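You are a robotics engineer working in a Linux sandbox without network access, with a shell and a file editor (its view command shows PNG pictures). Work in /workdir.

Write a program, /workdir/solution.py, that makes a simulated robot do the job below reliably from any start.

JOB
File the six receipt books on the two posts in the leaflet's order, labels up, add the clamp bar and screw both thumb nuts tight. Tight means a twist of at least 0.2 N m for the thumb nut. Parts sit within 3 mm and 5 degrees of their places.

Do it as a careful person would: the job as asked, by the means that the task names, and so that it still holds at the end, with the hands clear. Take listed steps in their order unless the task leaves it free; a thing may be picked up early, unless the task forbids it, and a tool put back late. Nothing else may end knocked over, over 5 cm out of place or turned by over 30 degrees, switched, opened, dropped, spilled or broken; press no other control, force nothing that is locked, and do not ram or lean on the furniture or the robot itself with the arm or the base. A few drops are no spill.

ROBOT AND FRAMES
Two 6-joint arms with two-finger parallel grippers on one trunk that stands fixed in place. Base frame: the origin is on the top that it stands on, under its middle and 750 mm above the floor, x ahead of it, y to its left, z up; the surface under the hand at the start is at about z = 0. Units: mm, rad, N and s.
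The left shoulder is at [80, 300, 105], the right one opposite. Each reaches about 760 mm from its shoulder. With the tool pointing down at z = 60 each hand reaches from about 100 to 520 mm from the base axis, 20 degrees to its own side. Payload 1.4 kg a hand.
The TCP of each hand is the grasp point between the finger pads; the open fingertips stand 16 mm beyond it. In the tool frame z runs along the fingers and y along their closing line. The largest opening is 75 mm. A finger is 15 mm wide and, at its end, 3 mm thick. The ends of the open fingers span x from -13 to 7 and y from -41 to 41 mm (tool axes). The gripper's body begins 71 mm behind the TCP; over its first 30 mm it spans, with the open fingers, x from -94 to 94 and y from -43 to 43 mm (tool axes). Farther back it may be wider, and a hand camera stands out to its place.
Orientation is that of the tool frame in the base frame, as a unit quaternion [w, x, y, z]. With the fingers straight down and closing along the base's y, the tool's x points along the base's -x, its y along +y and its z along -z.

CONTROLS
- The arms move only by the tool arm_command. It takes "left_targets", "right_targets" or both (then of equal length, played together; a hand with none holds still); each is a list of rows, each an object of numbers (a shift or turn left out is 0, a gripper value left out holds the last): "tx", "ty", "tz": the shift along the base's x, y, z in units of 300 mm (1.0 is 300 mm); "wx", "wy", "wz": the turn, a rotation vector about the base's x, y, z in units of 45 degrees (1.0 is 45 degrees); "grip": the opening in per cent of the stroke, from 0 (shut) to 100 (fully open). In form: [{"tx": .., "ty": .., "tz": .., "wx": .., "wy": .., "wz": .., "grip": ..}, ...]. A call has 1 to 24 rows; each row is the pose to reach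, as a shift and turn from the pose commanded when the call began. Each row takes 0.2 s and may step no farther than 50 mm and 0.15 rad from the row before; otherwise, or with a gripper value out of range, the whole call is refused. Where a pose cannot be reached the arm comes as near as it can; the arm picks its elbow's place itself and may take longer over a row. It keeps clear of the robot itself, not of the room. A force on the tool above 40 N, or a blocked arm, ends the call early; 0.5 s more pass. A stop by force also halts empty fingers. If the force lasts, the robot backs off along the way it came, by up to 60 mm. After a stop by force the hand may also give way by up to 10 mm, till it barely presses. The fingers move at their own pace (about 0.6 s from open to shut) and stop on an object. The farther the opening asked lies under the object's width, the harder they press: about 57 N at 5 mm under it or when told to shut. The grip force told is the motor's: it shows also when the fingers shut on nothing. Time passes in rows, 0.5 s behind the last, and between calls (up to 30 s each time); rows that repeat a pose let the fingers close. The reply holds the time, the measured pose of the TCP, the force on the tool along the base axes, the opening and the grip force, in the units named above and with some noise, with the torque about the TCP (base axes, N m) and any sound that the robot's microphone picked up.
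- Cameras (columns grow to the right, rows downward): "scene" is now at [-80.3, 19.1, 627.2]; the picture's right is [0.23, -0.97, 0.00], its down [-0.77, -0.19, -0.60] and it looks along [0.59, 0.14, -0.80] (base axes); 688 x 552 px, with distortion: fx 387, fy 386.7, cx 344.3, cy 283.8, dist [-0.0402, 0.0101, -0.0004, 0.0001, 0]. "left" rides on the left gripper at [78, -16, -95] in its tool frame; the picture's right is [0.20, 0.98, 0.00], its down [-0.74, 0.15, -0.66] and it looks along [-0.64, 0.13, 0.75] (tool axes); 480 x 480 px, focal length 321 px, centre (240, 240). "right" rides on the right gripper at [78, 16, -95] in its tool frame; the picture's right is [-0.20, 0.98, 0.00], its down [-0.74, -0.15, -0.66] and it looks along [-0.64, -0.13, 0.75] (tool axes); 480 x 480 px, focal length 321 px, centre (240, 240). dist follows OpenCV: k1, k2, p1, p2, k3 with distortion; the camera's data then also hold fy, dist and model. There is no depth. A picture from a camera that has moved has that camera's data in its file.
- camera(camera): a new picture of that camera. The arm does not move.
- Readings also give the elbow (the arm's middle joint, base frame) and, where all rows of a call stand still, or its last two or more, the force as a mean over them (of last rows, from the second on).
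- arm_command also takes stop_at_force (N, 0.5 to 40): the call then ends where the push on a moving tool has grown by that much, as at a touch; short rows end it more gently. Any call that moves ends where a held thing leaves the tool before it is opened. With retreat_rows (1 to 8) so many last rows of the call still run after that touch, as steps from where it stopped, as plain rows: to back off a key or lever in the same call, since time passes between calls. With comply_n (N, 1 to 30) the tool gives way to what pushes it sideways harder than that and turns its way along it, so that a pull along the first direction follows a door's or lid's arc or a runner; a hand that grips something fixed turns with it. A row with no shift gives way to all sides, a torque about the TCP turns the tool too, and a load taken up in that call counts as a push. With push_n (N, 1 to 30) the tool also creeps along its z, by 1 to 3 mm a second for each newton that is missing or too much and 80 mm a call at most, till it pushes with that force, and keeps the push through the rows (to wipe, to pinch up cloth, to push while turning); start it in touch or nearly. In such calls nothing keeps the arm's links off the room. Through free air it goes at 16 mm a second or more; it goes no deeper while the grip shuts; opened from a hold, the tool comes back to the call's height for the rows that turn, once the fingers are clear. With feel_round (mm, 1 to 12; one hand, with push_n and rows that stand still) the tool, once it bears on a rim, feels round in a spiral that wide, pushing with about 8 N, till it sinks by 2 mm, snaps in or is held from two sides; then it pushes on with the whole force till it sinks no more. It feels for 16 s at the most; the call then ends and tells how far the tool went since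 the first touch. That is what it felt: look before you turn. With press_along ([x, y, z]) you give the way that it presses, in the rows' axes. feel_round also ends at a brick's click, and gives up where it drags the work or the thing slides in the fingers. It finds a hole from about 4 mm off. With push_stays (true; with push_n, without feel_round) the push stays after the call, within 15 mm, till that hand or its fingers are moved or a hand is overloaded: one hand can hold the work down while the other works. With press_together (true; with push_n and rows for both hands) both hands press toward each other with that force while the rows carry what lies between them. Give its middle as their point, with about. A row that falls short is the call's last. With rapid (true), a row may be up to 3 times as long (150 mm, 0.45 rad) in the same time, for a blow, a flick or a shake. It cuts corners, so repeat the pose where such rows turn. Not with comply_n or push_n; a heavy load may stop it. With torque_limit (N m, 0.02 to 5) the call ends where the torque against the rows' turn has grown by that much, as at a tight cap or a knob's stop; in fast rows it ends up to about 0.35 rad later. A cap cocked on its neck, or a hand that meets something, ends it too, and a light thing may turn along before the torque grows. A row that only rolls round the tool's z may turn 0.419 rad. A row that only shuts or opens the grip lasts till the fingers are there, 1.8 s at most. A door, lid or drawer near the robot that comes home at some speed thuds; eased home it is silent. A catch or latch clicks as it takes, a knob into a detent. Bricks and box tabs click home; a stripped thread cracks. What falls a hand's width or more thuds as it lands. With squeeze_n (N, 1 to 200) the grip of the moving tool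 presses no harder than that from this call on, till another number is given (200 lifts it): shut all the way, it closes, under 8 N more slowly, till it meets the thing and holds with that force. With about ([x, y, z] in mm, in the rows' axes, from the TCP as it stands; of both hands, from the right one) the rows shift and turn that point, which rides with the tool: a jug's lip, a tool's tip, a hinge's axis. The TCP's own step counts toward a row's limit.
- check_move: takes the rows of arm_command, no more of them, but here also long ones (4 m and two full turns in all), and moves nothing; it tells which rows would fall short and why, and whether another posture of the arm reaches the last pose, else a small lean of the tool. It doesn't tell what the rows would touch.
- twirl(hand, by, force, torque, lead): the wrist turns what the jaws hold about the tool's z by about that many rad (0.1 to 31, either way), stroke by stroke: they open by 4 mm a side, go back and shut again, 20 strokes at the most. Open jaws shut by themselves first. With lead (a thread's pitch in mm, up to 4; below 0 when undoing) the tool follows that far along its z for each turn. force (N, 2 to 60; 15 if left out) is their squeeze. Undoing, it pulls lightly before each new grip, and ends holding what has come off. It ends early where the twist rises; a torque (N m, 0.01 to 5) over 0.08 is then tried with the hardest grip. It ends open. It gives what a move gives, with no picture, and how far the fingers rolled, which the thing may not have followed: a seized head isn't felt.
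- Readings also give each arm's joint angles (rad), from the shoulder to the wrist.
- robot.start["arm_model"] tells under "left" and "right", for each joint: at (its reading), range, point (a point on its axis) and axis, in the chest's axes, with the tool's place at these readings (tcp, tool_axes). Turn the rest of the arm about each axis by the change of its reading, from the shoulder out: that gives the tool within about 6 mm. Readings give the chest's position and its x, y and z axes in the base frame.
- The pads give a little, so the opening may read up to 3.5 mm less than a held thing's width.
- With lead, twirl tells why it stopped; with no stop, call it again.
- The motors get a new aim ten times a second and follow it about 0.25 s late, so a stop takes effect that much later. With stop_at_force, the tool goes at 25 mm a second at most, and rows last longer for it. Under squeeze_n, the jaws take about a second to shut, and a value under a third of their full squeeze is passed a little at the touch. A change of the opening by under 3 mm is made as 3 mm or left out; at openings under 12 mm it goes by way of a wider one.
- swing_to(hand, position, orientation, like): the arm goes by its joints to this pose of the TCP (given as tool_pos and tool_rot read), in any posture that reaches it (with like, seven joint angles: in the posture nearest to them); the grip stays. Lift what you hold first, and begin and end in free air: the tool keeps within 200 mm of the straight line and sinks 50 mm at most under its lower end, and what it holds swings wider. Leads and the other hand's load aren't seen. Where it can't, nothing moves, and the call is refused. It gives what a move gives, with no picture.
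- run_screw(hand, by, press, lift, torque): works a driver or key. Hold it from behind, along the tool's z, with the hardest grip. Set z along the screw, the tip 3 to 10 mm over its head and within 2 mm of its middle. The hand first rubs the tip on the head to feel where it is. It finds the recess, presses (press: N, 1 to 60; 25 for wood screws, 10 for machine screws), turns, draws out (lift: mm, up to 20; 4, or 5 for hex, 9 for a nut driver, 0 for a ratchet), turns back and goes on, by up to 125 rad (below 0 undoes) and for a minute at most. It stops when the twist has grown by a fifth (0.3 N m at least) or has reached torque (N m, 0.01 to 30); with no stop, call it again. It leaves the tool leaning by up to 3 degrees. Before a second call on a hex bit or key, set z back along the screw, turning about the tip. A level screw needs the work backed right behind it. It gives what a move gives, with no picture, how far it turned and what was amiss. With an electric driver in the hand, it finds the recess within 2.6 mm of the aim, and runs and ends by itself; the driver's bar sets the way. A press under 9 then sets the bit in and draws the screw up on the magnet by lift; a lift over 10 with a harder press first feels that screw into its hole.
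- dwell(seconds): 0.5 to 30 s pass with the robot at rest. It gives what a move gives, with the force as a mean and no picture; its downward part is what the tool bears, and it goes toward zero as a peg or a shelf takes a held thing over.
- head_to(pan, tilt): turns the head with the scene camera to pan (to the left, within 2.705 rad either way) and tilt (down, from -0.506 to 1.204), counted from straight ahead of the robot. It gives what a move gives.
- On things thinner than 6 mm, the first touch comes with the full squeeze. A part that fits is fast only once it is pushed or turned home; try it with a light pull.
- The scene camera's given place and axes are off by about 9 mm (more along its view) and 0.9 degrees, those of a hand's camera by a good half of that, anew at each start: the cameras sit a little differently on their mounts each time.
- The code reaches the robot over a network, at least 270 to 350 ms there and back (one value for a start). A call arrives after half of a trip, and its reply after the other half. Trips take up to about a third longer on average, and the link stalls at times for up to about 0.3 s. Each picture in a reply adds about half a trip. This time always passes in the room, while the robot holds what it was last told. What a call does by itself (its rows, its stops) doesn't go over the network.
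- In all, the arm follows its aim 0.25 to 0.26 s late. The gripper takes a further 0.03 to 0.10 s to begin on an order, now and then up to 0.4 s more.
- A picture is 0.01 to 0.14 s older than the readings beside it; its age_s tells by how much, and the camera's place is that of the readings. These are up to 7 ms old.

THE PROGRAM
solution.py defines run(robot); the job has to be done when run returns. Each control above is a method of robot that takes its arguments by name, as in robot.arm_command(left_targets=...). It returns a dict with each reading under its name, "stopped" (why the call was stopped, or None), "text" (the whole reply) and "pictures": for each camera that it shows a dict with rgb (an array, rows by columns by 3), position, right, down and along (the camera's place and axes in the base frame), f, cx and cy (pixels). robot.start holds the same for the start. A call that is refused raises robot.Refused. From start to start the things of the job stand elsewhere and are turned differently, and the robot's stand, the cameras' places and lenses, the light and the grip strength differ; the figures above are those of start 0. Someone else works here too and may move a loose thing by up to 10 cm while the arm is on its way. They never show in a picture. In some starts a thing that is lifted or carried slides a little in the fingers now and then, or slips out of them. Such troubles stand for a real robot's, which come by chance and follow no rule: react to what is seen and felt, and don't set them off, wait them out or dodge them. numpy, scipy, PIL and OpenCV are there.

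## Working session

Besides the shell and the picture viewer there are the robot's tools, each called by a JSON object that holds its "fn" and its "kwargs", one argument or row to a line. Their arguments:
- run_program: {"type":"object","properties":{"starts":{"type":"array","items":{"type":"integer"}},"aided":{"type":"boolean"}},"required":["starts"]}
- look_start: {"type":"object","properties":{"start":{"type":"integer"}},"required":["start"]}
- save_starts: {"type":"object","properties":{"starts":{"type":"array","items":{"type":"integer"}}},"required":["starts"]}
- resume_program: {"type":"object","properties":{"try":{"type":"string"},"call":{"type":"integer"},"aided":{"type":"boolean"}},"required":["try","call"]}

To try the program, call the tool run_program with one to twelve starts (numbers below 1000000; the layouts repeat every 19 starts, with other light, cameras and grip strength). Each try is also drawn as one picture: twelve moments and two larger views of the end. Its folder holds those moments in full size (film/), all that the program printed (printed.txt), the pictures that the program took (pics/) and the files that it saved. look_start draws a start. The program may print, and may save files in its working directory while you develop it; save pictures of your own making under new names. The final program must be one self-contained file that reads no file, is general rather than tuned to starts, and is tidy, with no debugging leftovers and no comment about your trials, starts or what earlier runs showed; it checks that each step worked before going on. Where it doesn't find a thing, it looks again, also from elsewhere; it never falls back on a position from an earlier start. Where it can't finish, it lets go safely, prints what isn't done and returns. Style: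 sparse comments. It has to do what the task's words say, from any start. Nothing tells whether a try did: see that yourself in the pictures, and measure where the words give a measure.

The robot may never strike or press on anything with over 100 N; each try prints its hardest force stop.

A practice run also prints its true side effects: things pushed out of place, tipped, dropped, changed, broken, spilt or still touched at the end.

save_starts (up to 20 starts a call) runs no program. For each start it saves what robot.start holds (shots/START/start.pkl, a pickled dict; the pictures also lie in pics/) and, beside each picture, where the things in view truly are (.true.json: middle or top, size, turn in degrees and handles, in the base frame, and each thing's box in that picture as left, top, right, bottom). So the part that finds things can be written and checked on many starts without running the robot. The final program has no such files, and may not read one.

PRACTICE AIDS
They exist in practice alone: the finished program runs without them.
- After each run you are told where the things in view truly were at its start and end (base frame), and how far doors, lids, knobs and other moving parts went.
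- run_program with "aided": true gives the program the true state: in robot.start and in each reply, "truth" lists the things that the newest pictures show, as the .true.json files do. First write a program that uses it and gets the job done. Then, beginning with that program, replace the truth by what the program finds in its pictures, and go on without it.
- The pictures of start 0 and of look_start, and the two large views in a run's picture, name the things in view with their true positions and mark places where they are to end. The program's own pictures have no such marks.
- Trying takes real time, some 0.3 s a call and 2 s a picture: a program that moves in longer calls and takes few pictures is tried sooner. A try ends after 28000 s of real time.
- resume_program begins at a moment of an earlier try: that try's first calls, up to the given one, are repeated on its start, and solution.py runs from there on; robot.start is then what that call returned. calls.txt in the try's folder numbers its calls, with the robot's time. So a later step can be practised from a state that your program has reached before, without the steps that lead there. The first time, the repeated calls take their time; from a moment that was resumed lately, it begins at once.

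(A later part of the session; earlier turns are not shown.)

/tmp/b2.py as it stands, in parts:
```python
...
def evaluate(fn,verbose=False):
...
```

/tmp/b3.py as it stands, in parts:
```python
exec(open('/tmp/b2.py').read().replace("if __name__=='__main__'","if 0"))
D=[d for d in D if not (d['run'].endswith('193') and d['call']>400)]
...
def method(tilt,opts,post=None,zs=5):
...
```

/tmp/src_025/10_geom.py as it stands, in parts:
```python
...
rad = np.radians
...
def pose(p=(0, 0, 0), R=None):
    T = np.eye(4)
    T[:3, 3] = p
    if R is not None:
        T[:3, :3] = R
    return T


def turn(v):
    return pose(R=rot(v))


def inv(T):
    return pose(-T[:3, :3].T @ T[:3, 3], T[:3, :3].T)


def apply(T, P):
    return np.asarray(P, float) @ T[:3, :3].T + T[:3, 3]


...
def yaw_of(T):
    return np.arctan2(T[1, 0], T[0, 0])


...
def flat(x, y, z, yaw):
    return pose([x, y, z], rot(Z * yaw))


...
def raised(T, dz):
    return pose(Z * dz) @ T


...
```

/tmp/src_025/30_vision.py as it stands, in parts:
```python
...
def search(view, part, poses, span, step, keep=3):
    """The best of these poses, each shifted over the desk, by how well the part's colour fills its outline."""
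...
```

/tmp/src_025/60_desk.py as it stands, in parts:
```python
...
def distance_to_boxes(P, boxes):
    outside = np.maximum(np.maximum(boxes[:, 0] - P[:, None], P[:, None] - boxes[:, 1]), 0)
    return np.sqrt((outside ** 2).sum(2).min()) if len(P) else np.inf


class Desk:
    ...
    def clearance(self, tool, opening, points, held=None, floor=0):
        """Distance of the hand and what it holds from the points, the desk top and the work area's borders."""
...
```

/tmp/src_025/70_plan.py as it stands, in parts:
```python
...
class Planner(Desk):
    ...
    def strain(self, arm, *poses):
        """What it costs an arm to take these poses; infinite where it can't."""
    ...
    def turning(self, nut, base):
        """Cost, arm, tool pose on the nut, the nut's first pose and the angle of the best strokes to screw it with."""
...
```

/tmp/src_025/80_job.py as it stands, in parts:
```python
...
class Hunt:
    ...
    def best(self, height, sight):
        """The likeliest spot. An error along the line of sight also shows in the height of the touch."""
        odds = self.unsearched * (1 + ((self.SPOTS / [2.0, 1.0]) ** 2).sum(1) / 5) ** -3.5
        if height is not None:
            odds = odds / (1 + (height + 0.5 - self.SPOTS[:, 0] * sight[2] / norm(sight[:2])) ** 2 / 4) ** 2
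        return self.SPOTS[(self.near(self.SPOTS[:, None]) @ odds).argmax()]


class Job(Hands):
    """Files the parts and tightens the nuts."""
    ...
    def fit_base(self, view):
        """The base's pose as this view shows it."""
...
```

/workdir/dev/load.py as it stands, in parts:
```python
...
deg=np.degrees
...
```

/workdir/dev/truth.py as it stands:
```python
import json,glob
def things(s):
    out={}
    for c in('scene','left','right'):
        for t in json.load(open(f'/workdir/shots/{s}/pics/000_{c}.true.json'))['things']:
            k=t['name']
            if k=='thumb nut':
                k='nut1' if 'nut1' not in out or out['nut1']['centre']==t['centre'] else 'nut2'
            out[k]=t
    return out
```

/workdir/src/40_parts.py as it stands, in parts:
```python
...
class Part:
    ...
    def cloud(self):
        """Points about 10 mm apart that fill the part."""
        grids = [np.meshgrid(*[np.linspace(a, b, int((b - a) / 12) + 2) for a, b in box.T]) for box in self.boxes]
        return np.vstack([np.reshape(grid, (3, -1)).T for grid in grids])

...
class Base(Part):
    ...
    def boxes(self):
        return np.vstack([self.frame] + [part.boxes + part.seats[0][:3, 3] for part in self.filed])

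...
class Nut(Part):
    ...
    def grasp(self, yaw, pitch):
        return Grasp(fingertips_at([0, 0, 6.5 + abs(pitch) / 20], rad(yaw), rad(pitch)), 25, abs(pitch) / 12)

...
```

```bash
cd /workdir && cat > /tmp/s1.py <<'EOF'
exec(open('/workdir/dev/load.py').read()); exec(open('/workdir/dev/truth.py').read())
class FR:
    class Refused(Exception): pass
    def __init__(s,st): s.start=st
for L in range(19):
    st=pickle.load(open(f'/workdir/shots/{L}/start.pkl','rb')); job=Job(FR(st)); t=things(L)
    b=[v for k,v in t.items() if 'base' in k or 'binder' in k or 'file' in k][0]
    if L==0: print(t.keys(), b)
    base=flat(*b['centre'][:2],0,rad(b['yaw'])); job.places={job.base:base}; job.far_edge=700
    out=[]
    for nut in job.nuts:
        c,arm,tool,start,ang=job.turning(nut,base)
        pts=apply(base,job.bar.cloud()+job.bar.seats[0][:3,3]); best=[]
        for arm2 in job.arms:
          for pitch in (0,15,25,35):
            tl=raised(nut.grasp(0,pitch).tool@pose(X*1.5),1)
            ok=[]
            for i in range(48):
                S=base@nut.seats[0]@turn(-Z*rad(7.5*i))
                ok.append(job.strain(arm2,raised(S@tl,20),S@tl)<2 and job.clearance(S@tl,32,pts)>4)
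            s=''.join('1' if o else '0' for o in ok*2); n=max(map(len,s.split('0')))
            best.append(((n-1)*7.5,arm2.side[0],pitch))
        out.append((round(c,1),arm.side[0],round(deg(np.arccos(-tool[2,2]))),round(deg(ang)),[b for b in best if b[0]>30]))
    print(L,np.round(base[:2,3]),round(deg(yaw_of(base)))); [print('     ',o) for o in out]
EOF
python3 /tmp/s1.py
```

```text
dict_keys(['post file base', 'january receipt book', 'february receipt book', 'march receipt book', 'april receipt book', 'may receipt book', 'june receipt book', 'clamp bar', 'nut1', 'nut2', 'left receipt board', 'ballpoint pen', 'right receipt board', 'tape roll', 'file cover', 'lever arch file']) {'name': 'post file base', 'centre': [280.0, 114.0, 51.0], 'size': [190.0, 90.0, 103.0], 'yaw': -8.0, 'tilt': 0, 'foot_top_z': [0.0, 103.0]}
0 [280. 114.] -8
      (np.float64(1.9), 'l', 0, 165, [(60.0, 'l', 0), (105.0, 'l', 15), (105.0, 'l', 25), (75.0, 'l', 35), (37.5, 'r', 25)])
      (np.float64(2.3), 'l', 0, 165, [(60.0, 'l', 15), (45.0, 'l', 25)])
1 [391.  91.] -32
      (np.float64(3.2), 'l', 0, 165, [(105.0, 'l', 15), (120.0, 'l', 25), (75.0, 'l', 35)])
      (np.float64(5.0), 'l', 25, 120, [(60.0, 'l', 15), (45.0, 'l', 25)])
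2 [354. 143.] 164
      (np.float64(3.9), 'l', 15, 150, [(60.0, 'l', 15), (45.0, 'l', 25)])
      (np.float64(2.3), 'l', 0, 165, [(60.0, 'l', 0), (105.0, 'l', 15), (120.0, 'l', 25), (75.0, 'l', 35)])
3 [363. 140.] 160
      (np.float64(4.0), 'l', 15, 165, [(60.0, 'l', 15), (45.0, 'l', 25)])
      (np.float64(2.4), 'l', 0, 165, [(60.0, 'l', 0), (105.0, 'l', 15), (120.0, 'l', 25), (75.0, 'l', 35)])
4 [333. -30.] -112
      (np.float64(4.9), 'l', 15, 135, [(37.5, 'l', 15), (60.0, 'l', 25), (37.5, 'l', 35), (60.0, 'r', 15), (45.0, 'r', 25)])
      (np.float64(3.4), 'r', 15, 150, [(105.0, 'r', 15), (112.5, 'r', 25), (75.0, 'r', 35)])
5 [349. -61.] -107
      (np.float64(4.6), 'r', 25, 120, [(60.0, 'l', 25), (45.0, 'l', 35), (52.5, 'r', 15), (45.0, 'r', 25)])
      (np.float64(3.2), 'r', 15, 135, [(97.5, 'r', 15), (97.5, 'r', 25), (75.0, 'r', 35)])
6 [448. -25.] 19
      (np.float64(4.7), 'r', 35, 120, [(52.5, 'l', 25), (37.5, 'l', 35), (75.0, 'r', 15), (105.0, 'r', 25), (75.0, 'r', 35)])
      (np.float64(7.2), 'l', 35, 105, [])
7 [438. -21.] 176
      (np.float64(6.2), 'r', 35, 105, [])
      (np.float64(4.8), 'r', 25, 105, [(75.0, 'l', 25), (60.0, 'l', 35), (60.0, 'r', 15), (82.5, 'r', 25), (67.5, 'r', 35)])
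8 [447.  24.] -176
      (np.float64(7.0), 'l', 35, 105, [])
      (np.float64(5.4), 'l', 35, 120, [(37.5, 'l', 15), (75.0, 'l', 25), (60.0, 'l', 35), (75.0, 'r', 25), (67.5, 'r', 35)])
9 [318. 107.] -3
      (np.float64(2.2), 'l', 0, 165, [(60.0, 'l', 0), (105.0, 'l', 15), (105.0, 'l', 25), (75.0, 'l', 35), (45.0, 'r', 25), (37.5, 'r', 35)])
      (np.float64(3.0), 'l', 0, 165, [(60.0, 'l', 15), (45.0, 'l', 25)])
10 [316. -24.] -160
      (np.float64(4.5), 'r', 15, 135, [(60.0, 'r', 15), (45.0, 'r', 25)])
      (np.float64(3.0), 'r', 0, 165, [(52.5, 'l', 25), (105.0, 'r', 15), (112.5, 'r', 25), (75.0, 'r', 35)])
11 [383. 172.] -91
      (np.float64(3.1), 'l', 15, 150, [(60.0, 'l', 15), (60.0, 'l', 25), (37.5, 'l', 35)])
      (np.float64(3.7), 'l', 15, 135, [(37.5, 'l', 15), (37.5, 'l', 25)])
12 [386. 102.] 5
      (np.float64(3.1), 'l', 15, 135, [(97.5, 'l', 15), (105.0, 'l', 25), (75.0, 'l', 35), (45.0, 'r', 25), (45.0, 'r', 35)])
      (np.float64(4.4), 'l', 15, 150, [(60.0, 'l', 15), (45.0, 'l', 25)])
13 [411. -81.] -79
      (np.float64(5.4), 'r', 25, 120, [(67.5, 'l', 25), (60.0, 'l', 35)])
      (np.float64(4.5), 'r', 15, 150, [(37.5, 'r', 15), (52.5, 'r', 25), (37.5, 'r', 35)])
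14 [372. 122.] -12
      (np.float64(2.6), 'l', 0, 165, [(105.0, 'l', 15), (120.0, 'l', 25), (75.0, 'l', 35)])
      (np.float64(4.3), 'l', 15, 150, [(60.0, 'l', 15), (45.0, 'l', 25)])
15 [398. 194.] -161
      (np.float64(4.1), 'l', 15, 135, [(60.0, 'l', 15), (45.0, 'l', 25)])
      (np.float64(3.0), 'l', 0, 165, [(97.5, 'l', 15), (97.5, 'l', 25), (75.0, 'l', 35)])
16 [362. -75.] -73
      (np.float64(4.2), 'r', 25, 135, [(60.0, 'l', 15), (97.5, 'l', 25), (75.0, 'l', 35)])
      (np.float64(3.6), 'r', 15, 150, [(45.0, 'r', 15), (60.0, 'r', 25), (37.5, 'r', 35)])
17 [366. 180.] -162
      (np.float64(3.4), 'l', 15, 135, [(60.0, 'l', 15), (45.0, 'l', 25)])
      (np.float64(2.5), 'l', 0, 165, [(52.5, 'l', 0), (97.5, 'l', 15), (97.5, 'l', 25), (67.5, 'l', 35), (37.5, 'r', 35)])
18 [409. 187.] 160
      (np.float64(4.5), 'l', 15, 150, [(60.0, 'l', 15), (45.0, 'l', 25)])
      (np.float64(2.6), 'l', 0, 165, [(105.0, 'l', 15), (120.0, 'l', 25), (75.0, 'l', 35)])
```

```bash
cd /workdir && cat > /tmp/s2.py <<'EOF'
exec(open('/workdir/dev/load.py').read())
class FR:
    class Refused(Exception): pass
    def __init__(s,st): s.start=st
st=pickle.load(open(f'/workdir/shots/0/start.pkl','rb')); job=Job(FR(st)); job.far_edge=900
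base=flat(300,0,0,0); nut=job.nuts[0]
pts=apply(base,job.bar.cloud()+job.bar.seats[0][:3,3])
dense=apply(base,np.array([[-17.3,y,z] for y in np.linspace(-5.8,5.8,7) for z in np.linspace(4,20,9)])+job.bar.seats[0][:3,3])
def finger(opening):
    P=[]
    for z in np.arange(16,-14.1,-1):
        s=(16-z)/30; x0=-6-17*s; th=3+6*s
        P+=[[x,sg*(opening/2+t),z] for x in np.linspace(x0,7,12) for t in (0,th) for sg in (-1,1)]
    return np.array(P)
hb=job.bar.boxes[:1]+job.bar.seats[0][:3,3]
np.set_printoptions(precision=0)
for pitch in (0,15,25,35):
  for dx,dz in ((0,0),(1.5,1)):
    for op in (23,30,38):
        tl=raised(nut.grasp(0,pitch).tool@pose(X*dx),dz)
        Ts=[base@nut.seats[0]@turn(-Z*rad(15*i))@tl for i in range(13)]
        print(pitch,dx,op,'boxes',np.array([job.clearance(T,op,pts) for T in Ts]),'fine',np.array([distance_to_boxes(apply(inv(base)@T,finger(op)),hb) for T in Ts]))
EOF
python3 /tmp/s2.py
```

```text
0 0 23 boxes [7. 6. 3. 3. 2. 3. 5. 5. 5. 5. 6. 7. 7.] fine [11.  8.  5.  3.  3.  4.  6.  5.  5.  6. 10. 13. 17.]
0 0 30 boxes [9. 7. 3. 0. 2. 0. 2. 2. 2. 4. 7. 7. 9.] fine [13.  9.  5.  1.  0.  1.  3.  2.  2.  5. 10. 14. 18.]
0 0 38 boxes [12. 10.  4.  0.  0.  0.  0.  0.  0.  4.  8. 10. 12.] fine [16. 11.  5.  1.  0.  0.  0.  0.  0.  5. 10. 15. 21.]
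0 1.5 23 boxes [8. 8. 5. 3. 4. 3. 5. 4. 5. 4. 7. 8. 8.] fine [13. 10.  7.  4.  4.  4.  6.  5.  4.  5.  8. 12. 15.]
0 1.5 30 boxes [10.  8.  5.  2.  2.  2.  2.  2.  2.  3.  7.  8. 10.] fine [15. 10.  7.  2.  1.  1.  3.  1.  1.  3.  8. 12. 17.]
0 1.5 38 boxes [12. 11.  5.  2.  1.  0.  0.  0.  0.  2.  8. 10. 12.] fine [18. 12.  7.  3.  0.  0.  0.  0.  0.  4.  9. 14. 19.]
15 0 23 boxes [6. 5. 6. 5. 6. 5. 5. 3. 5. 3. 5. 6. 7.] fine [16. 12.  9.  6.  5.  5.  6.  4.  3.  4.  7. 10. 14.]
15 0 30 boxes [8. 7. 7. 5. 4. 3. 2. 1. 2. 1. 5. 6. 9.] fine [17. 13.  9.  4.  2.  2.  3.  1.  0.  2.  7. 11. 16.]
15 0 38 boxes [11. 10.  7.  5.  1.  0.  0.  0.  0.  1.  6.  9. 12.] fine [20. 14.  9.  4.  0.  0.  0.  0.  0.  3.  7. 13. 18.]
15 1.5 23 boxes [6. 6. 7. 6. 6. 6. 5. 3. 4. 3. 5. 6. 7.] fine [17. 14. 10.  7.  6.  6.  6.  4.  3.  3.  6.  9. 13.]
15 1.5 30 boxes [8. 7. 7. 6. 4. 4. 2. 0. 2. 0. 5. 7. 9.] fine [19. 14. 10.  6.  3.  3.  3.  1.  0.  1.  6. 10. 15.]
15 1.5 38 boxes [12. 10.  7.  6.  2.  0.  0.  0.  0.  0.  5.  9. 12.] fine [21. 16. 11.  6.  1.  0.  0.  0.  0.  2.  6. 12. 17.]
25 0 23 boxes [5. 4. 6. 6. 5. 5. 5. 3. 3. 3. 4. 5. 7.] fine [18. 14. 11.  8.  6.  6.  6.  3.  2.  2.  5.  8. 12.]
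25 0 30 boxes [8. 6. 6. 5. 4. 4. 2. 0. 2. 0. 4. 6. 9.] fine [19. 15. 11.  6.  3.  3.  3.  0.  0.  1.  5.  9. 14.]
25 0 38 boxes [11.  9.  7.  4.  2.  0.  0.  0.  0.  0.  5.  9. 12.] fine [21. 16. 11.  6.  1.  0.  0.  0.  0.  1.  5. 11. 17.]
25 1.5 23 boxes [5. 5. 7. 7. 5. 6. 5. 3. 2. 3. 3. 5. 7.] fine [19. 16. 12.  9.  7.  7.  6.  4.  2.  2.  4.  7. 11.]
25 1.5 30 boxes [8. 7. 6. 5. 5. 4. 2. 0. 2. 0. 3. 6. 9.] fine [20. 16. 12.  8.  4.  3.  3.  0.  0.  0.  4.  8. 13.]
25 1.5 38 boxes [11. 10.  6.  5.  3.  0.  0.  0.  0.  0.  4.  9. 12.] fine [22. 18. 13.  8.  2.  0.  0.  0.  0.  0.  4. 10. 16.]
35 0 23 boxes [5. 4. 5. 6. 5. 4. 4. 3. 1. 3. 1. 4. 6.] fine [19. 16. 12.  9.  7.  7.  6.  3.  1.  1.  3.  5.  9.]
35 0 30 boxes [7. 5. 6. 4. 4. 4. 2. 0. 1. 0. 1. 6. 8.] fine [20. 16. 12.  7.  4.  3.  3.  0.  0.  0.  3.  6. 12.]
35 0 38 boxes [11.  9.  7.  4.  3.  0.  0.  0.  0.  0.  3.  9. 12.] fine [22. 17. 12.  7.  2.  0.  0.  0.  0.  0.  3.  9. 15.]
35 1.5 23 boxes [5. 4. 6. 6. 5. 4. 4. 3. 0. 3. 0. 3. 7.] fine [20. 17. 13. 10.  8.  7.  6.  4.  0.  0.  2.  4.  8.]
35 1.5 30 boxes [7. 6. 6. 4. 4. 4. 2. 0. 0. 0. 0. 5. 9.] fine [21. 17. 13.  9.  5.  4.  3.  0.  0.  0.  2.  6. 11.]
35 1.5 38 boxes [11.  9.  6.  4.  4.  0.  0.  0.  0.  0.  3.  8. 12.] fine [23. 18. 13.  8.  3.  0.  0.  0.  0.  0.  3.  9. 15.]
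```

```bash
cd /workdir && for s in 190 192 197 207; do echo == $s; grep -E "screw|stroke.*torque|stroke [12]|nut seen" runs/025_start$s/debug.txt | cut -c1-150; done; sed -n '/screw first/,+16p' runs/025_start197/debug.txt | head -20 | cut -c1-160
```

```text
== 190
 309  620.4 screw first thumb nut 1.6749785916014759 left [ 0.  0. -1.] 165.0
 313  635.5    nut seen 0.81 [ 0.  -0.1  4.8 -1.2  0.4  0. ]
 353  796.8       stroke 0 112.9 [ 1.1 -7.2  1.4] [-1.4  2.5 -1.8] [-0.1, 0.03, -0.08] 22.4 57.0 stopped in row 16 (left hand): the torque grew by the
 359  816.4       stroke 2 62.8 [ 1.  -5.   1.6] [ 4.1 -3.3  2.2] [0.08, 0.12, 0.41] 22.4 57.0 None
 364  830.0       stroke 1 33.5 [ 3.6 -5.3  0.6] [ 0.5 -0.7  0. ] [-0.17, 0.02, -0.11] 22.4 56.5 stopped in row 15 (left hand): the torque grew by the
 370  843.3       stroke 2 7.6 [ 2.3 -4.5 -0.5] [ 1.  -0.2  0.8] [-0.22, -0.01, 0.06] 23.8 57.2 stopped in row 5 (left hand): the torque grew by the a
 373  846.1    nut seen 0.81 [ 0.1  0.2 -0.9 -1.2  1.6 -0. ]
 404  919.5 screw second thumb nut 1.9693991231783383 left [ 0.  0. -1.] 165.0
 408  933.5    nut seen 0.89 [ 0.6 -0.4  4.5 -0.1  1.1 -0. ]
 441 1085.0       stroke 0 144.8 [ 0.   0.6 -0.5] [-1.5  2.3  0. ] [-0.02, 0.31, -0.03] 23.5 56.8 stopped in row 21 (left hand): the torque grew by th
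 447 1103.5       stroke 2 34.1 [-0.4 -0.5  1.1] [ 1.  -0.4 -0.8] [0.03, 0.03, -0.1] 22.7 57.4 stopped in row 14 (left hand): the torque grew by the a
 452 1112.7       stroke 2 3.1 [ 0.5 -0.2  0.9] [ 1.6  0.1 -0.1] [0.12, -0.02, 0.02] 23.8 57.2 stopped in row 3 (left hand): the torque grew by the am
 471 1137.1    nut seen 0.74 [ 0.2 -0.5  0.3 -0.5  0.3  0. ]
 471 1137.1 screw first thumb nut 1.6782692308895133 left [ 0.  0. -1.] 165.0
 473 1140.5    nut seen 0.84 [-0.  -0.1  0.5 -1.2  0.   0. ]
 480 1155.9       stroke 2 20.8 [-1.   0.   0.5] [ 0.5  0.4 -0.8] [-0.16, 0.1, 0.02] 22.7 56.9 stopped in row 10 (left hand): the torque grew by the a
 486 1169.4       stroke 2 19.8 [1.9 0.2 0.2] [0.8 0.5 0.2] [-0.04, 0.1, -0.02] 22.4 56.8 stopped in row 9 (left hand): the torque grew by the amount 
 506 1197.3    nut seen 0.8 [ 0.2  0.3 -0.8  0.   0.1 -0. ]
== 192
 351  815.0 screw first thumb nut 3.5913087578656917 left [ 0.26  0.   -0.97] 149.99999999999997
 353  820.0    nut seen 0.9 [-0.3 -0.1  5.3 -0.5 -1.  -0. ]
 387  965.8       stroke 0 74.3 [ 2.7 -2.6  0.7] [ 3.5 -2.2  2.2] [-0.01, 0.09, -0.1] 22.3 51.2 stopped in row 11 (left hand): the torque grew by the 
 393  984.0       stroke 2 45.1 [ 0.4 -1.  -1.3] [-1.6  0.7 -0.1] [-0.1, -0.09, -0.06] 23.9 51.0 stopped in row 19 (left hand): the torque grew by the
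 399  996.9       stroke 2 2.6 [ 0.6  0.6 -2.1] [0.1 0.8 0.1] [0.11, 0.02, 0.01] 23.9 51.5 stopped in row 3 (left hand): the torque grew by the amount
 402  999.9    nut seen 0.86 [-0.3 -0.3  1.  -0.9 -1.2 -0. ]
 446 1113.9 screw second thumb nut 2.014960231493185 left [ 0.  0. -1.] 165.0
 450 1129.5    nut seen 0.94 [-0.7 -0.1  4.5 -1.3 -1.1  0. ]
 483 1277.9       stroke 0 153.8 [-0.4  0.   1.2] [-1.4  1.2 -0.7] [-0.07, 0.06, -0.08] 22.5 51.3 stopped in row 22 (left hand): the torque grew by th
 489 1299.2       stroke 2 63.1 [1.2 0.5 0.3] [-3.8  0.7  0. ] [0.21, 0.02, 0.36] 22.3 50.9 None
 504 1331.0 screw second thumb nut 2.0052630072515054 left [ 0.  0. -1.] 165.0
 506 1339.3    nut seen 0.87 [-0.7 -0.4  0.1 -1.5 -1.1  0. ]
 513 1353.2       stroke 0 9.8 [0.5 1.1 0.3] [ 3.4 -0.6  1.6] [0.06, 0.06, -0.14] 22.3 51.6 stopped in row 3 (left hand): the torque grew by the amoun
 519 1367.5       stroke 2 23.4 [0.4 0.6 0.1] [1.  0.1 1. ] [0.0, -0.04, -0.06] 22.3 51.0 stopped in row 11 (left hand): the torque grew by the amount
 525 1384.3       stroke 2 49.1 [0.8 0.1 0.4] [ 1.  -0.3  1.1] [-0.07, -0.09, -0.04] 22.3 51.1 stopped in row 19 (left hand): the torque grew by the a
 544 1410.6    nut seen 0.81 [-0.6 -0.1 -0.4 -1.4 -1.1  0. ]
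 544 1410.6 screw first thumb nut 3.539778841738014 left [ 0.26  0.   -0.97] 149.99999999999997
 546 1414.0    nut seen 0.84 [-0.2 -0.2  0.3 -0.4 -0.8  0. ]
 553 1434.3       stroke 2 62.6 [-0.5  0.5 -0.6] [0.  0.2 0.5] [-0.04, -0.02, 0.02] 23.9 51.0 stopped in row 23 (left hand): the torque grew by the am
 558 1444.5       stroke 2 4.3 [ 0.6  1.5 -0.2] [ 2.3 -2.5  1.5] [-0.07, -0.02, -0.03] 22.5 51.0 stopped in row 3 (left hand): the torque grew by the 
 578 1473.2    nut seen 0.8 [-0.1  0.3 -0.2 -0.3 -0.2  0. ]
== 197
 309  693.2 screw first thumb nut 6.2023809523809526 right [ 0.57  0.   -0.82] 105.0
 311  696.5    nut seen 0.9 [ 0.3 -0.2  4.8 -0.2  0.2  0. ]
 366  893.1       stroke 0 85.3 [ 1.2 -0.1  1.6] [3.1 3.3 1.8] [-0.05, 0.03, -0.17] 22.4 51.0 stopped in row 13 (right hand): the torque grew by the a
 372  911.6       stroke 2 63.4 [-0.3 -0.2  1.5] [-1.4 -1.4 -0.1] [-0.16, -0.04, 0.38] 22.7 51.1 None
 374  916.8       stroke 1 10.6 [-0.5  2.   2.4] [-4.  -1.6  0.7] [0.1, 0.02, 0.02] 22.4 51.9 stopped in row 5 (right hand): the torque grew by the am
 380  929.2       stroke 2 11.2 [-1.  -1.5 -2.7] [-4.3 -2.3  0.3] [0.15, 0.04, 0.01] 22.4 51.4 stopped in row 5 (right hand): the torque grew by the a
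 383  932.2    nut seen 0.71 [ 0.4 -0.2  0.2  0.4 -0.2 -0. ]
 411  993.7 screw second thumb nut 5.210263426451828 left [ 0.42  0.   -0.91] 105.0
 416 1010.4    nut seen 0.8 [-0.   0.   4.5  0.4 -0.6 -0. ]
 465 1198.4       stroke 0 86.8 [-0.1 -0.7 -2. ] [ 2.1 -2.   1.8] [0.07, 0.07, -0.07] 22.4 51.0 stopped in row 13 (left hand): the torque grew by the 
 470 1214.5       stroke 2 63.2 [ 0.4 -1.3 -1.2] [ 5.2 -4.8  2.6] [-0.06, 0.3, 0.33] 22.7 51.0 None
 472 1220.6       stroke 1 18.1 [ 0.3 -0.5 -0.6] [-2.   1.1 -1.3] [-0.09, -0.07, -0.07] 22.4 51.4 stopped in row 8 (left hand): the torque grew by the
 478 1234.6       stroke 2 19.7 [-1.9 -0.9 -1.2] [-2.7  3.3  0.5] [-0.06, -0.03, -0.03] 22.4 51.3 stopped in row 9 (left hand): the torque grew by the
 498 1262.8    nut seen 0.86 [ 0.1  0.1 -0.3  0.3 -0.   0. ]
 498 1262.8 screw first thumb nut 6.2023809523809526 right [ 0.57  0.   -0.82] 105.0
 503 1280.3    nut seen 0.79 [ 0.  -0.1 -0.   0.1 -0.3 -0. ]
 510 1297.4       stroke 2 32.1 [-1.1 -1.3  0.7] [-1.6 -0.7  0.2] [0.04, 0.04, 0.01] 22.4 50.9 stopped in row 14 (right hand): the torque grew by the 
 515 1306.4       stroke 2 0.3 [-0.8  1.2 -1.1] [-3.2 -1.6  0.4] [0.13, -0.05, 0.02] 24.0 50.5 stopped in row 3 (right hand): the torque grew by the a
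 534 1333.3    nut seen 0.57 [ 0.5 -0.3 -0.1  1.2  0.3 -0. ]
== 207
 323  742.7 screw first thumb nut 3.0475194620312767 left [ 0.26  0.   -0.97] 135.0
 325  746.1    nut seen 0.78 [-0.4  0.4  4.3 -0.3 -0.6 -0. ]
 364  904.7       stroke 0 63.5 [0.3 0.5 0.5] [-0.5  0.   0.2] [-0.06, -0.07, -0.09] 22.4 55.5 stopped in row 10 (left hand): the torque grew by the a
 370  923.3       stroke 2 58.3 [ 1.6 -0.7  0.3] [-0.3  0.3  0.1] [-0.02, -0.03, -0.05] 22.4 54.6 stopped in row 23 (left hand): the torque grew by th
 376  937.4       stroke 2 15.2 [ 1.4  0.5 -0.8] [-0.7  0.7  0. ] [0.08, 0.14, 0.07] 22.4 55.2 stopped in row 7 (left hand): the torque grew by the am
 379  940.2    nut seen 0.71 [-0.2  0.2 -0.3 -0.6 -0.6  0. ]
 435 1072.5 screw second thumb nut 2.2025503912147197 left [ 0.  0. -1.] 165.0
 437 1078.5    nut seen 0.92 [-1.1 -0.3  4.8 -0.6 -1.8  0. ]
 472 1230.8       stroke 0 19.3 [ 0.4 -0.2  0.2] [ 4.  -1.5  1.8] [0.16, 0.17, -0.12] 22.4 54.6 stopped in row 4 (left hand): the torque grew by the a
 478 1247.9       stroke 2 54.9 [ 1.8 -0.3  0. ] [ 1.9 -0.3  0.7] [-0.06, 0.0, -0.02] 22.4 54.9 stopped in row 21 (left hand): the torque grew by the 
 484 1262.3       stroke 2 14.1 [-1.2 -3.3  1.9] [0.1 0.3 0.4] [-0.07, -0.04, -0.07] 22.7 55.3 stopped in row 7 (left hand): the torque grew by the am
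 504 1289.6    nut seen 0.78 [-0.7  0.  -0.6 -0.5 -0.8  0. ]
 504 1289.6 screw first thumb nut 3.055368029323918 left [ 0.26  0.   -0.97] 135.0
 506 1292.6    nut seen 0.7 [-0.4  0.3  0.2 -0.4 -0.  -0. ]
 513 1310.8       stroke 2 50.4 [ 2.6  0.6 -0.9] [-0.6 -0.1 -0.3] [-0.02, -0.06, -0.02] 22.4 54.8 stopped in row 21 (left hand): the torque grew by th
 519 1323.6       stroke 2 5.2 [ 1.   0.6 -0.7] [-0.4  1.1  0.1] [0.07, 0.07, -0.08] 22.7 55.1 stopped in row 4 (left hand): the torque grew by the am
 539 1350.9    nut seen 0.76 [-0.6 -0.1  0.5 -0.4 -0.6  0. ]
 309  693.2 screw first thumb nut 6.2023809523809526 right [ 0.57  0.   -0.82] 105.0
 311  696.5    base June book 0.99 108 [0.4 0.9 0.9 0.5 0.6 0.3] [0.2  0.21 0.13]
 311  696.5    posts 0.75 11 [-0.6 -0.4 -0.2  0.  -0.   0.1]
 311  696.5    nut seen 0.9 [ 0.3 -0.2  4.8 -0.2  0.2  0. ]
 318  713.2       stroke 0 104.8 [ 0.2 -1.2  0.5] [-9.2 -9.5  0. ] [0.08, -0.07, 0.11] 24.0 51.0 None
 324  729.1       stroke 0 104.4 [-1.1  0.3  1. ] [-5.4 -6.9 -0.9] [-0.04, 0.14, 0.11] 22.4 51.2 None
 326  736.7       stroke 0 104.7 [ 1.1 -0.9  1. ] [-3.7 -4.3 -1. ] [0.04, -0.04, 0.09] 23.5 51.1 None
 328  744.0       stroke 0 104.3 [ 0.1 -0.2  1.3] [-7.4 -6.7  0.2] [-0.1, 0.08, 0.14] 24.3 50.9 None
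 330  751.7       stroke 0 104.4 [0.3 0.2 1.4] [-10.1 -10.    0.3] [0.01, -0.1, 0.07] 22.4 50.9 None
 332  759.6       stroke 0 104.3 [ 1.1 -0.8  2.5] [5.1 3.  2.9] [-0.03, -0.01, 0.13] 23.8 51.0 None
 334  766.9       stroke 0 104.2 [ 0.7 -0.2  2.3] [-4.2 -4.7  0.2] [-0.16, 0.08, 0.09] 24.0 51.3 None
 336  774.0       stroke 0 104.4 [0.1 0.3 0.8] [ -9.3 -10.2   0.7] [0.01, 0.06, 0.15] 22.4 51.2 None
 338  782.1       stroke 0 104.9 [ 0.5 -1.4  0.5] [ -9.7 -10.9  -0.5] [0.02, -0.15, 0.11] 22.4 51.0 None
 340  790.3       stroke 0 104.7 [-0.2  0.   1.7] [-4.8 -5.4  0.5] [-0.17, 0.11, 0.09] 22.4 51.1 None
 342  798.2       stroke 0 104.9 [ 1.2 -0.6  2.6] [-9.1 -9.8 -0.6] [0.04, -0.11, 0.11] 22.4 50.9 None
 344  805.8       stroke 0 104.8 [ 1.8 -1.1  1.7] [-10.  -10.4   0. ] [0.0, -0.1, 0.11] 23.8 51.1 None
 346  813.7       stroke 0 104.2 [ 0.3 -0.4  1.3] [-3.7 -5.2  0.1] [-0.08, 0.04, 0.09] 24.0 50.4 None
 498 1262.8 screw first thumb nut 6.2023809523809526 right [ 0.57  0.   -0.82] 105.0
 503 1280.3    base June book 0.99 77 [-0.8  2.2  0.6  0.6  0.5  0.1] [0.54 0.77 0.41]
 503 1280.3    posts 0.0 0 [0. 0. 0. 0. 0. 0.]
```

```bash
cd /workdir && sed -n '/screw first/,/nut seen 0.81 \[ 0.1/p' runs/025_start190/debug.txt | head -30 | cut -c1-130; cat /tmp/tr.py; grep -h "stroke" runs/025*/debug.txt | python3 -c "
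import sys,re,numpy as np
d=[np.hypot(*map(float,re.search(r'\[([^\]]*)\]',l)[1].split()[:2])) for l in sys.stdin]
print(len(d),np.percentile(d,[50,75,90,95,99]))"
```

```text
 309  620.4 screw first thumb nut 1.6749785916014759 left [ 0.  0. -1.] 165.0
 313  635.5    base June book 0.97 117 [-2.1  0.1  1.3 -0.4  0.3 -0.4] [0.32 0.31 0.39]
 313  635.5    posts 0.0 0 [0. 0. 0. 0. 0. 0.]
 313  635.5    nut seen 0.81 [ 0.  -0.1  4.8 -1.2  0.4  0. ]
 320  653.3       stroke 0 164.1 [1.3 0.6 0.3] [-0.4  1.6 -1.8] [-0.27, -0.12, 0.11] 24.1 56.6 None
 322  662.5       stroke 0 164.0 [ 1.2  1.  -0.9] [ 1.9 -1.1 -0.1] [-0.21, -0.08, 0.06] 23.5 56.9 None
 324  672.5       stroke 0 164.0 [ 1.7  0.8 -0.4] [ 2.4 -3.3  2. ] [0.01, -0.11, 0.07] 22.7 57.0 None
 326  681.8       stroke 0 163.9 [ 2.2  1.6 -0.1] [0.1 1.1 0.1] [-0.35, -0.27, 0.09] 24.1 57.4 None
 328  691.2       stroke 0 164.6 [ 1.8  1.5 -0.7] [ 4.7 -2.7  1.3] [-0.07, -0.07, 0.04] 23.5 57.2 None
 330  700.5       stroke 0 164.1 [ 1.5  0.8 -0.8] [ 3.6 -2.5  1.8] [-0.02, 0.05, 0.04] 22.7 56.3 None
 332  709.9       stroke 0 163.7 [ 1.5  1.  -0.3] [-1.1  2.4 -1.1] [-0.37, -0.25, 0.09] 24.1 57.4 None
 334  720.2       stroke 0 164.3 [ 3.   2.3 -0.7] [ 0.2  1.  -1.7] [-0.22, -0.36, 0.06] 22.7 56.9 None
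 336  730.1       stroke 0 163.7 [ 0.8  0.4 -0.8] [ 3.9 -3.1  2.7] [-0.05, 0.16, 0.11] 23.8 56.8 None
 338  739.6       stroke 0 163.8 [2.1 1.4 0.1] [ 0.8  2.  -0.7] [-0.27, -0.32, 0.09] 23.8 56.6 None
 340  749.2       stroke 0 163.8 [ 2.1  1.2 -0.8] [3.6 0.  2.4] [-0.21, 0.15, 0.06] 22.7 57.1 None
 342  759.0       stroke 0 163.8 [ 2.2  1.1 -0.4] [ 3.2 -0.9  1.8] [-0.24, -0.05, 0.12] 24.1 57.2 None
 348  779.3       stroke 0 164.3 [ 1.3 -3.1  0.2] [-0.1 -2.2  1.1] [-0.16, 0.03, 0.19] 24.4 57.6 None
 353  796.8       stroke 0 112.9 [ 1.1 -7.2  1.4] [-1.4  2.5 -1.8] [-0.1, 0.03, -0.08] 22.4 57.0 stopped in row 16 (left hand): th
 359  816.4       stroke 2 62.8 [ 1.  -5.   1.6] [ 4.1 -3.3  2.2] [0.08, 0.12, 0.41] 22.4 57.0 None
 364  830.0       stroke 1 33.5 [ 3.6 -5.3  0.6] [ 0.5 -0.7  0. ] [-0.17, 0.02, -0.11] 22.4 56.5 stopped in row 15 (left hand): th
 370  843.3       stroke 2 7.6 [ 2.3 -4.5 -0.5] [ 1.  -0.2  0.8] [-0.22, -0.01, 0.06] 23.8 57.2 stopped in row 5 (left hand): the 
 373  846.1    base June book 0.83 127 [ 2.8 -2.1  3.4 -0.5 -0.6  5.3] [0.47 0.31 1.48]
 373  846.1    posts 0.0 0 [0. 0. 0. 0. 0. 0.]
 373  846.1    nut seen 0.81 [ 0.1  0.2 -0.9 -1.2  1.6 -0. ]
 471 1137.1 screw first thumb nut 1.6782692308895133 left [ 0.  0. -1.] 165.0
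 473 1140.5    base June book 0.97 117 [ 0.2 -1.6  0.7 -0.4  0.3 -0.2] [0.29 0.33 0.4 ]
 473 1140.5    posts 0.0 0 [0. 0. 0. 0. 0. 0.]
 473 1140.5    nut seen 0.84 [-0.  -0.1  0.5 -1.2  0.   0. ]
 480 1155.9       stroke 2 20.8 [-1.   0.   0.5] [ 0.5  0.4 -0.8] [-0.16, 0.1, 0.02] 22.7 56.9 stopped in row 10 (left hand): the 
 486 1169.4       stroke 2 19.8 [1.9 0.2 0.2] [0.8 0.5 0.2] [-0.04, 0.1, -0.02] 22.4 56.8 stopped in row 9 (left hand): the torque
exec(open('/workdir/dev/load.py').read())
import sys
run,a,b=sys.argv[1],int(sys.argv[2]),int(sys.argv[3])
names=sys.argv[4].split(',')
st,L=loadlog(run)
for i in range(a,min(b,len(L))):
    n,k,r=L[i]
    side='left' if 'left_targets' in k else 'right' if 'right_targets' in k else None
    T=[(t['name'][:9],np.round(t['centre']).astype(int).tolist(),t.get('yaw')) for t in r.get('truth',[]) if any(x in t['name'] for x in names)]
    extra={x:v for x,v in k.items() if 'targets' not in x}
    print(i+1,n[:6],side and len(k[side+'_targets']),extra,side and (r[side+'_ft_torque'],r[side+'_wrist_force'],r[side+'_opening']),T,(r.get('stopped') or '')[:50])
312 [1.2083046  1.92158755 2.82520368 3.53550593 6.33883038]
```

```bash
cd /workdir && cat > /tmp/b4.py <<'EOF'
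exec(open('/tmp/b3.py').read().replace("if __name__=='__main__'","if 0"))
print('old'); evaluate(lambda job,v:job.fit_base(v))
for tilt,zs,post in ((0.2,5,(0.8,0.8,0.5,0.1,0.1,0.6)),(0.4,3,(0.8,0.8,0.5,0.1,0.1,0.6)),(0.2,3,(0.5,0.5,0.3,0.05,0.05,0.6)),(0.2,3,(0.8,0.8,0.2,0.05,0.05,1.0))):
    print(tilt,zs,post); evaluate(method(tilt,(1,1,1,1),post,zs))
EOF
time python3 /tmp/b4.py
```

```text
190 58 January  3 [-1.6  1.  -0.1] 
190 83 February 1 [-0.7  0.5  0.1] 
190 169 March bo 1 [-0.   1.1 -0. ] 
190 192 April bo 1 [ 0.4  0.8 -0.2] 
190 215 May book 1 [-0.9 -0.1 -0.1] 
190 240 June boo 1 [ 0.3 -0.1  0.2] 
190 269 clamp ba 1 [ 0.7  0.3 -0.2] 
190 298 first th 3 [1.1 0.2 0. ] 
190 394 second t 2 [-2.8  0.9  0. ] 
191 59 January  2 [-1.8 -0.1 -0.1] 
191 83 February 1 [0.7 0.2 0.1] 
191 135 March bo 1 [0.6 0.3 0.1] 
191 159 April bo 1 [-0.7 -0.4 -0. ] 
191 182 May book 1 [ 0.4  0.  -0.2] 
191 226 June boo 1 [-0.2  0.   0. ] 
191 253 clamp ba 1 [ 0.6  0.2 -0.1] 
191 303 first th 3 [-1.4 -0.6  0. ] 
191 386 second t 4 [-0.5 -0.   0. ] 
192 79 January  1 [-2.3 -0.9 -0.1] 
192 100 February 1 [ 0.1 -0.6  0. ] 
192 139 March bo 2 [-0.3 -1.2  0.1] 
192 185 April bo 2 [1.7 0.3 0.1] 
192 209 May book 1 [ 0.1 -0.1 -0.2] 
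192 254 June boo 1 [ 0.6 -0.3  0. ] 
192 280 clamp ba 1 [0.5 0.6 0.2] 
192 312 first th 14 [-3.  -0.4  0. ] 
192 326 first th 14 [-2.7  0.2  0. ] 
192 341 first th 14 [-2.3 -0.   0. ] 
192 423 second t 7 [-2.5 -0.2  0. ] 
192 436 second t 7 [-2.3 -0.5  0. ] 
193 80 January  1 [ 0.4 -0.4 -0.1] 
193 103 February 2 [ 2.3 -0.7  0.1] 
193 141 March bo 3 [ 1.6 -1.3  0.7] 
193 151 March bo 3 [ 0.9 -2.   0.6] 
193 210 April bo 1 [ 0.6 -1.3 -0.1] 
193 232 May book 1 [-0.7 -0.6 -0.2] 
193 276 June boo 1 [ 0.2 -0.1  0. ] 
193 303 clamp ba 1 [-0.1 -0.3 -0.2] 
193 425 first th 2 [-77.2  27.3   0. ] 
193 435 first th 2 [-77.5  25.5   0. ] 
193 487 first th 4 [-87.7  24.5   0. ] 
193 497 first th 4 [-87.3  24.5   0. ] 
193 505 first th 4 [-87.3  25.8   0. ] 
193 514 first th 4 [-86.7  25.3   0. ] 
194 56 January  1 [-0.5  0.2  0.2] 
194 92 February 7 [ 0.2 -1.   0.8] 
194 107 February 7 [ 0.4 -1.1  0.2] 
194 135 March bo 7 [-0.8 -2.1  0.5] 
194 150 March bo 7 [-0.2 -1.4  0.1] 
194 183 April bo 1 [ 0.1 -0.1 -0. ] 
194 209 May book 1 [ 0.5 -0.9  0.3] 
194 235 June boo 1 [-0.5 -0.8  0. ] 
194 264 clamp ba 3 [ 3.4 -0.5 -0. ] 
194 295 first th 11 [ 5.1 -0.   0. ] 
194 310 first th 11 [ 3.7 -0.4  0. ] 
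194 325 first th 11 [2.6 0.3 0. ] 
194 407 second t 2 [-2.1  1.6  0. ] 
196 58 January  1 [ 0.4 -0.4  0.1] 
196 81 February 1 [ 0.5 -0.2 -0.1] 
196 104 March bo 1 [-0.  -0.6 -0.1] 
196 142 April bo 1 [-0.1  0.  -0.3] 
196 167 May book 2 [-0.4 -1.   0.2] 
196 193 June boo 1 [ 0.3  0.1 -0.2] 
196 222 clamp ba 2 [-1.3  0.  -0.3] 
196 251 first th 1 [0.5 0.4 0. ] 
197 56 January  1 [-0.6 -0.3  0. ] 
197 101 February 1 [ 2.3 -0.6  0. ] 
197 124 March bo 1 [ 0.3 -0.1 -0. ] 
197 149 April bo 1 [-0.4 -0.1 -0.1] 
197 187 May book 1 [0.5 0.1 0.2] 
197 213 June boo 1 [ 0.3 -0.4 -0.1] 
197 272 clamp ba 1 [-0.8 -0.3  0.1] 
197 299 first th 2 [-2.4 -0.3  0. ] 
197 401 second t 2 [ 0.8 -0.3  0. ] 
199 60 January  2 [1.6 0.6 0.1] 
199 96 February 1 [ 1.3  0.5 -0. ] 
199 129 March bo 1 [ 0.4  0.2 -0.1] 
199 152 April bo 1 [-0.5 -0.3  0. ] 
199 175 May book 1 [-0.1 -0.4 -0.1] 
199 199 June boo 1 [-0.4 -0.5 -0.1] 
199 228 clamp ba 3 [1.1 0.3 1. ] 
199 238 clamp ba 3 [ 2.3 -0.4  0. ] 
199 297 first th 15 [-4.  -0.1  0. ] 
199 312 first th 15 [-1.8  0.2  0. ] 
199 327 first th 15 [-4.5  0.4  0. ] 
199 337 first th 15 [-1.   0.6  0. ] 
201 66 January  1 [ 0.1 -0.9  0. ] 
201 90 February 7 [ 2.8 -0.2  0.7] 
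201 105 February 7 [ 2.  -0.   0.4] 
205 78 January  1 [ 0.1  0.1 -0.2] 
205 99 February 1 [0.6 0.4 0.1] 
205 140 March bo 1 [ 0.1 -0.9  0. ] 
205 184 April bo 1 [ 1.2 -0.3  0.3] 
205 207 May book 1 [-0.5 -0.5  0.3] 
205 228 June boo 1 [-0.4 -0.4 -0.2] 
205 254 clamp ba 2 [2.  0.2 0.2] 
205 303 first th 1 [ 1.5 -0.   0. ] 
205 484 second t 1 [1.4 0.4 0. ] 
207 78 January  1 [-0.3  0.8  0. ] 
207 101 February 1 [-0.6  0.5  0.2] 
207 124 March bo 1 [-0.4 -0.3  0. ] 
207 168 April bo 2 [-1.2 -1.   0.2] 
207 192 May book 1 [-0.8 -0.3 -0.1] 
207 238 June boo 1 [ 0.5  0.1 -0.2] 
207 265 clamp ba 2 [ 1.9 -0.  -0. ] 
207 298 first th 7 [2.8 0.3 0. ] 
207 313 first th 7 [2.6 0.3 0. ] 
207 426 second t 3 [-0.9  0.   0. ] 
   Jan    11 median [0.54 0.44 0.09] p85 [1.68 0.92 0.14] max [2.34 1.   0.16] mean [-0.41 -0.03 -0.01]
   books  55 median [0.48 0.43 0.11] p85 [1.15 1.05 0.28] max [2.82 2.1  0.78] mean [ 0.26 -0.36  0.07]
   bar    11 median [1.09 0.26 0.2 ] p85 [2.18 0.48 0.25] max [3.4  0.64 0.98] mean [0.93 0.01 0.06]
   nuts   31 median [2.6  0.36 0.  ] p85 [77.34 24.49  0.  ] max [87.73 27.27  0.  ] mean [-16.64   5.03   0.  ]
old
   Jan    11 median [0.54 0.44 0.09] p85 [1.68 0.92 0.14] max [2.34 1.   0.16] mean [-0.41 -0.03 -0.01]
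   books  55 median [0.48 0.43 0.11] p85 [1.15 1.05 0.28] max [2.82 2.1  0.78] mean [ 0.26 -0.36  0.07]
   bar    11 median [1.09 0.26 0.2 ] p85 [2.18 0.48 0.25] max [3.4  0.64 0.98] mean [0.93 0.01 0.06]
   nuts   25 median [2.32 0.3  0.  ] p85 [3.29 0.52 0.  ] max [5.12 1.61 0.  ] mean [-0.48  0.13  0.  ]
0.2 5 (0.8, 0.8, 0.5, 0.1, 0.1, 0.6)
   Jan    11 median [0.69 0.39 0.09] p85 [1.82 0.91 0.16] max [2.12 1.05 0.38] mean [-0.64 -0.02 -0.08]
   books  55 median [0.51 0.32 0.18] p85 [1.21 0.82 0.41] max [1.93 1.73 1.16] mean [ 0.02 -0.09 -0.07]
   bar    11 median [1.02 0.2  0.14] p85 [1.53 0.63 0.52] max [1.88 0.92 0.97] mean [ 0.22 -0.01  0.1 ]
   nuts   25 median [2.14 0.31 0.  ] p85 [3.68 0.57 0.  ] max [5.03 1.67 0.  ] mean [-1.14  0.11  0.  ]
0.4 3 (0.8, 0.8, 0.5, 0.1, 0.1, 0.6)
   Jan    11 median [0.6  0.42 0.08] p85 [1.75 0.91 0.16] max [2.06 1.03 0.27] mean [-0.55 -0.02 -0.03]
   books  55 median [0.43 0.31 0.19] p85 [1.1  0.78 0.38] max [2.19 1.35 1.16] mean [ 0.06 -0.06 -0.07]
   bar    11 median [1.03 0.27 0.14] p85 [1.86 0.69 0.5 ] max [2.32 0.93 0.97] mean [ 0.53 -0.04  0.15]
   nuts   25 median [2.09 0.28 0.  ] p85 [3.4  0.52 0.  ] max [4.85 1.69 0.  ] mean [-1.13  0.11  0.  ]
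0.2 3 (0.5, 0.5, 0.3, 0.05, 0.05, 0.6)
   Jan    11 median [0.69 0.45 0.11] p85 [1.78 0.9  0.21] max [1.93 1.04 0.38] mean [-0.76 -0.04 -0.07]
   books  55 median [0.54 0.31 0.18] p85 [1.18 0.82 0.4 ] max [2.   1.48 1.16] mean [ 0.03 -0.09 -0.06]
   bar    11 median [1.14 0.2  0.21] p85 [1.47 0.61 0.52] max [1.86 0.78 0.97] mean [ 0.13 -0.04  0.13]
   nuts   25 median [1.92 0.28 0.  ] p85 [3.53 0.57 0.  ] max [5.   1.58 0.  ] mean [-1.09  0.08  0.  ]
0.2 3 (0.8, 0.8, 0.2, 0.05, 0.05, 1.0)
   Jan    11 median [0.69 0.46 0.12] p85 [1.88 0.9  0.21] max [1.99 1.03 0.39] mean [-0.79 -0.04 -0.06]
   books  55 median [0.54 0.31 0.16] p85 [1.09 0.84 0.46] max [1.95 1.65 1.15] mean [ 0.   -0.09 -0.06]
   bar    11 median [1.2  0.19 0.16] p85 [1.44 0.62 0.55] max [1.78 0.92 1.  ] mean [0.15 0.01 0.13]
   nuts   25 median [1.94 0.25 0.  ] p85 [3.73 0.56 0.  ] max [4.74 1.65 0.  ] mean [-1.12  0.09  0.  ]
real	1m37.481s
user	1m34.206s
sys	0m3.191s
```

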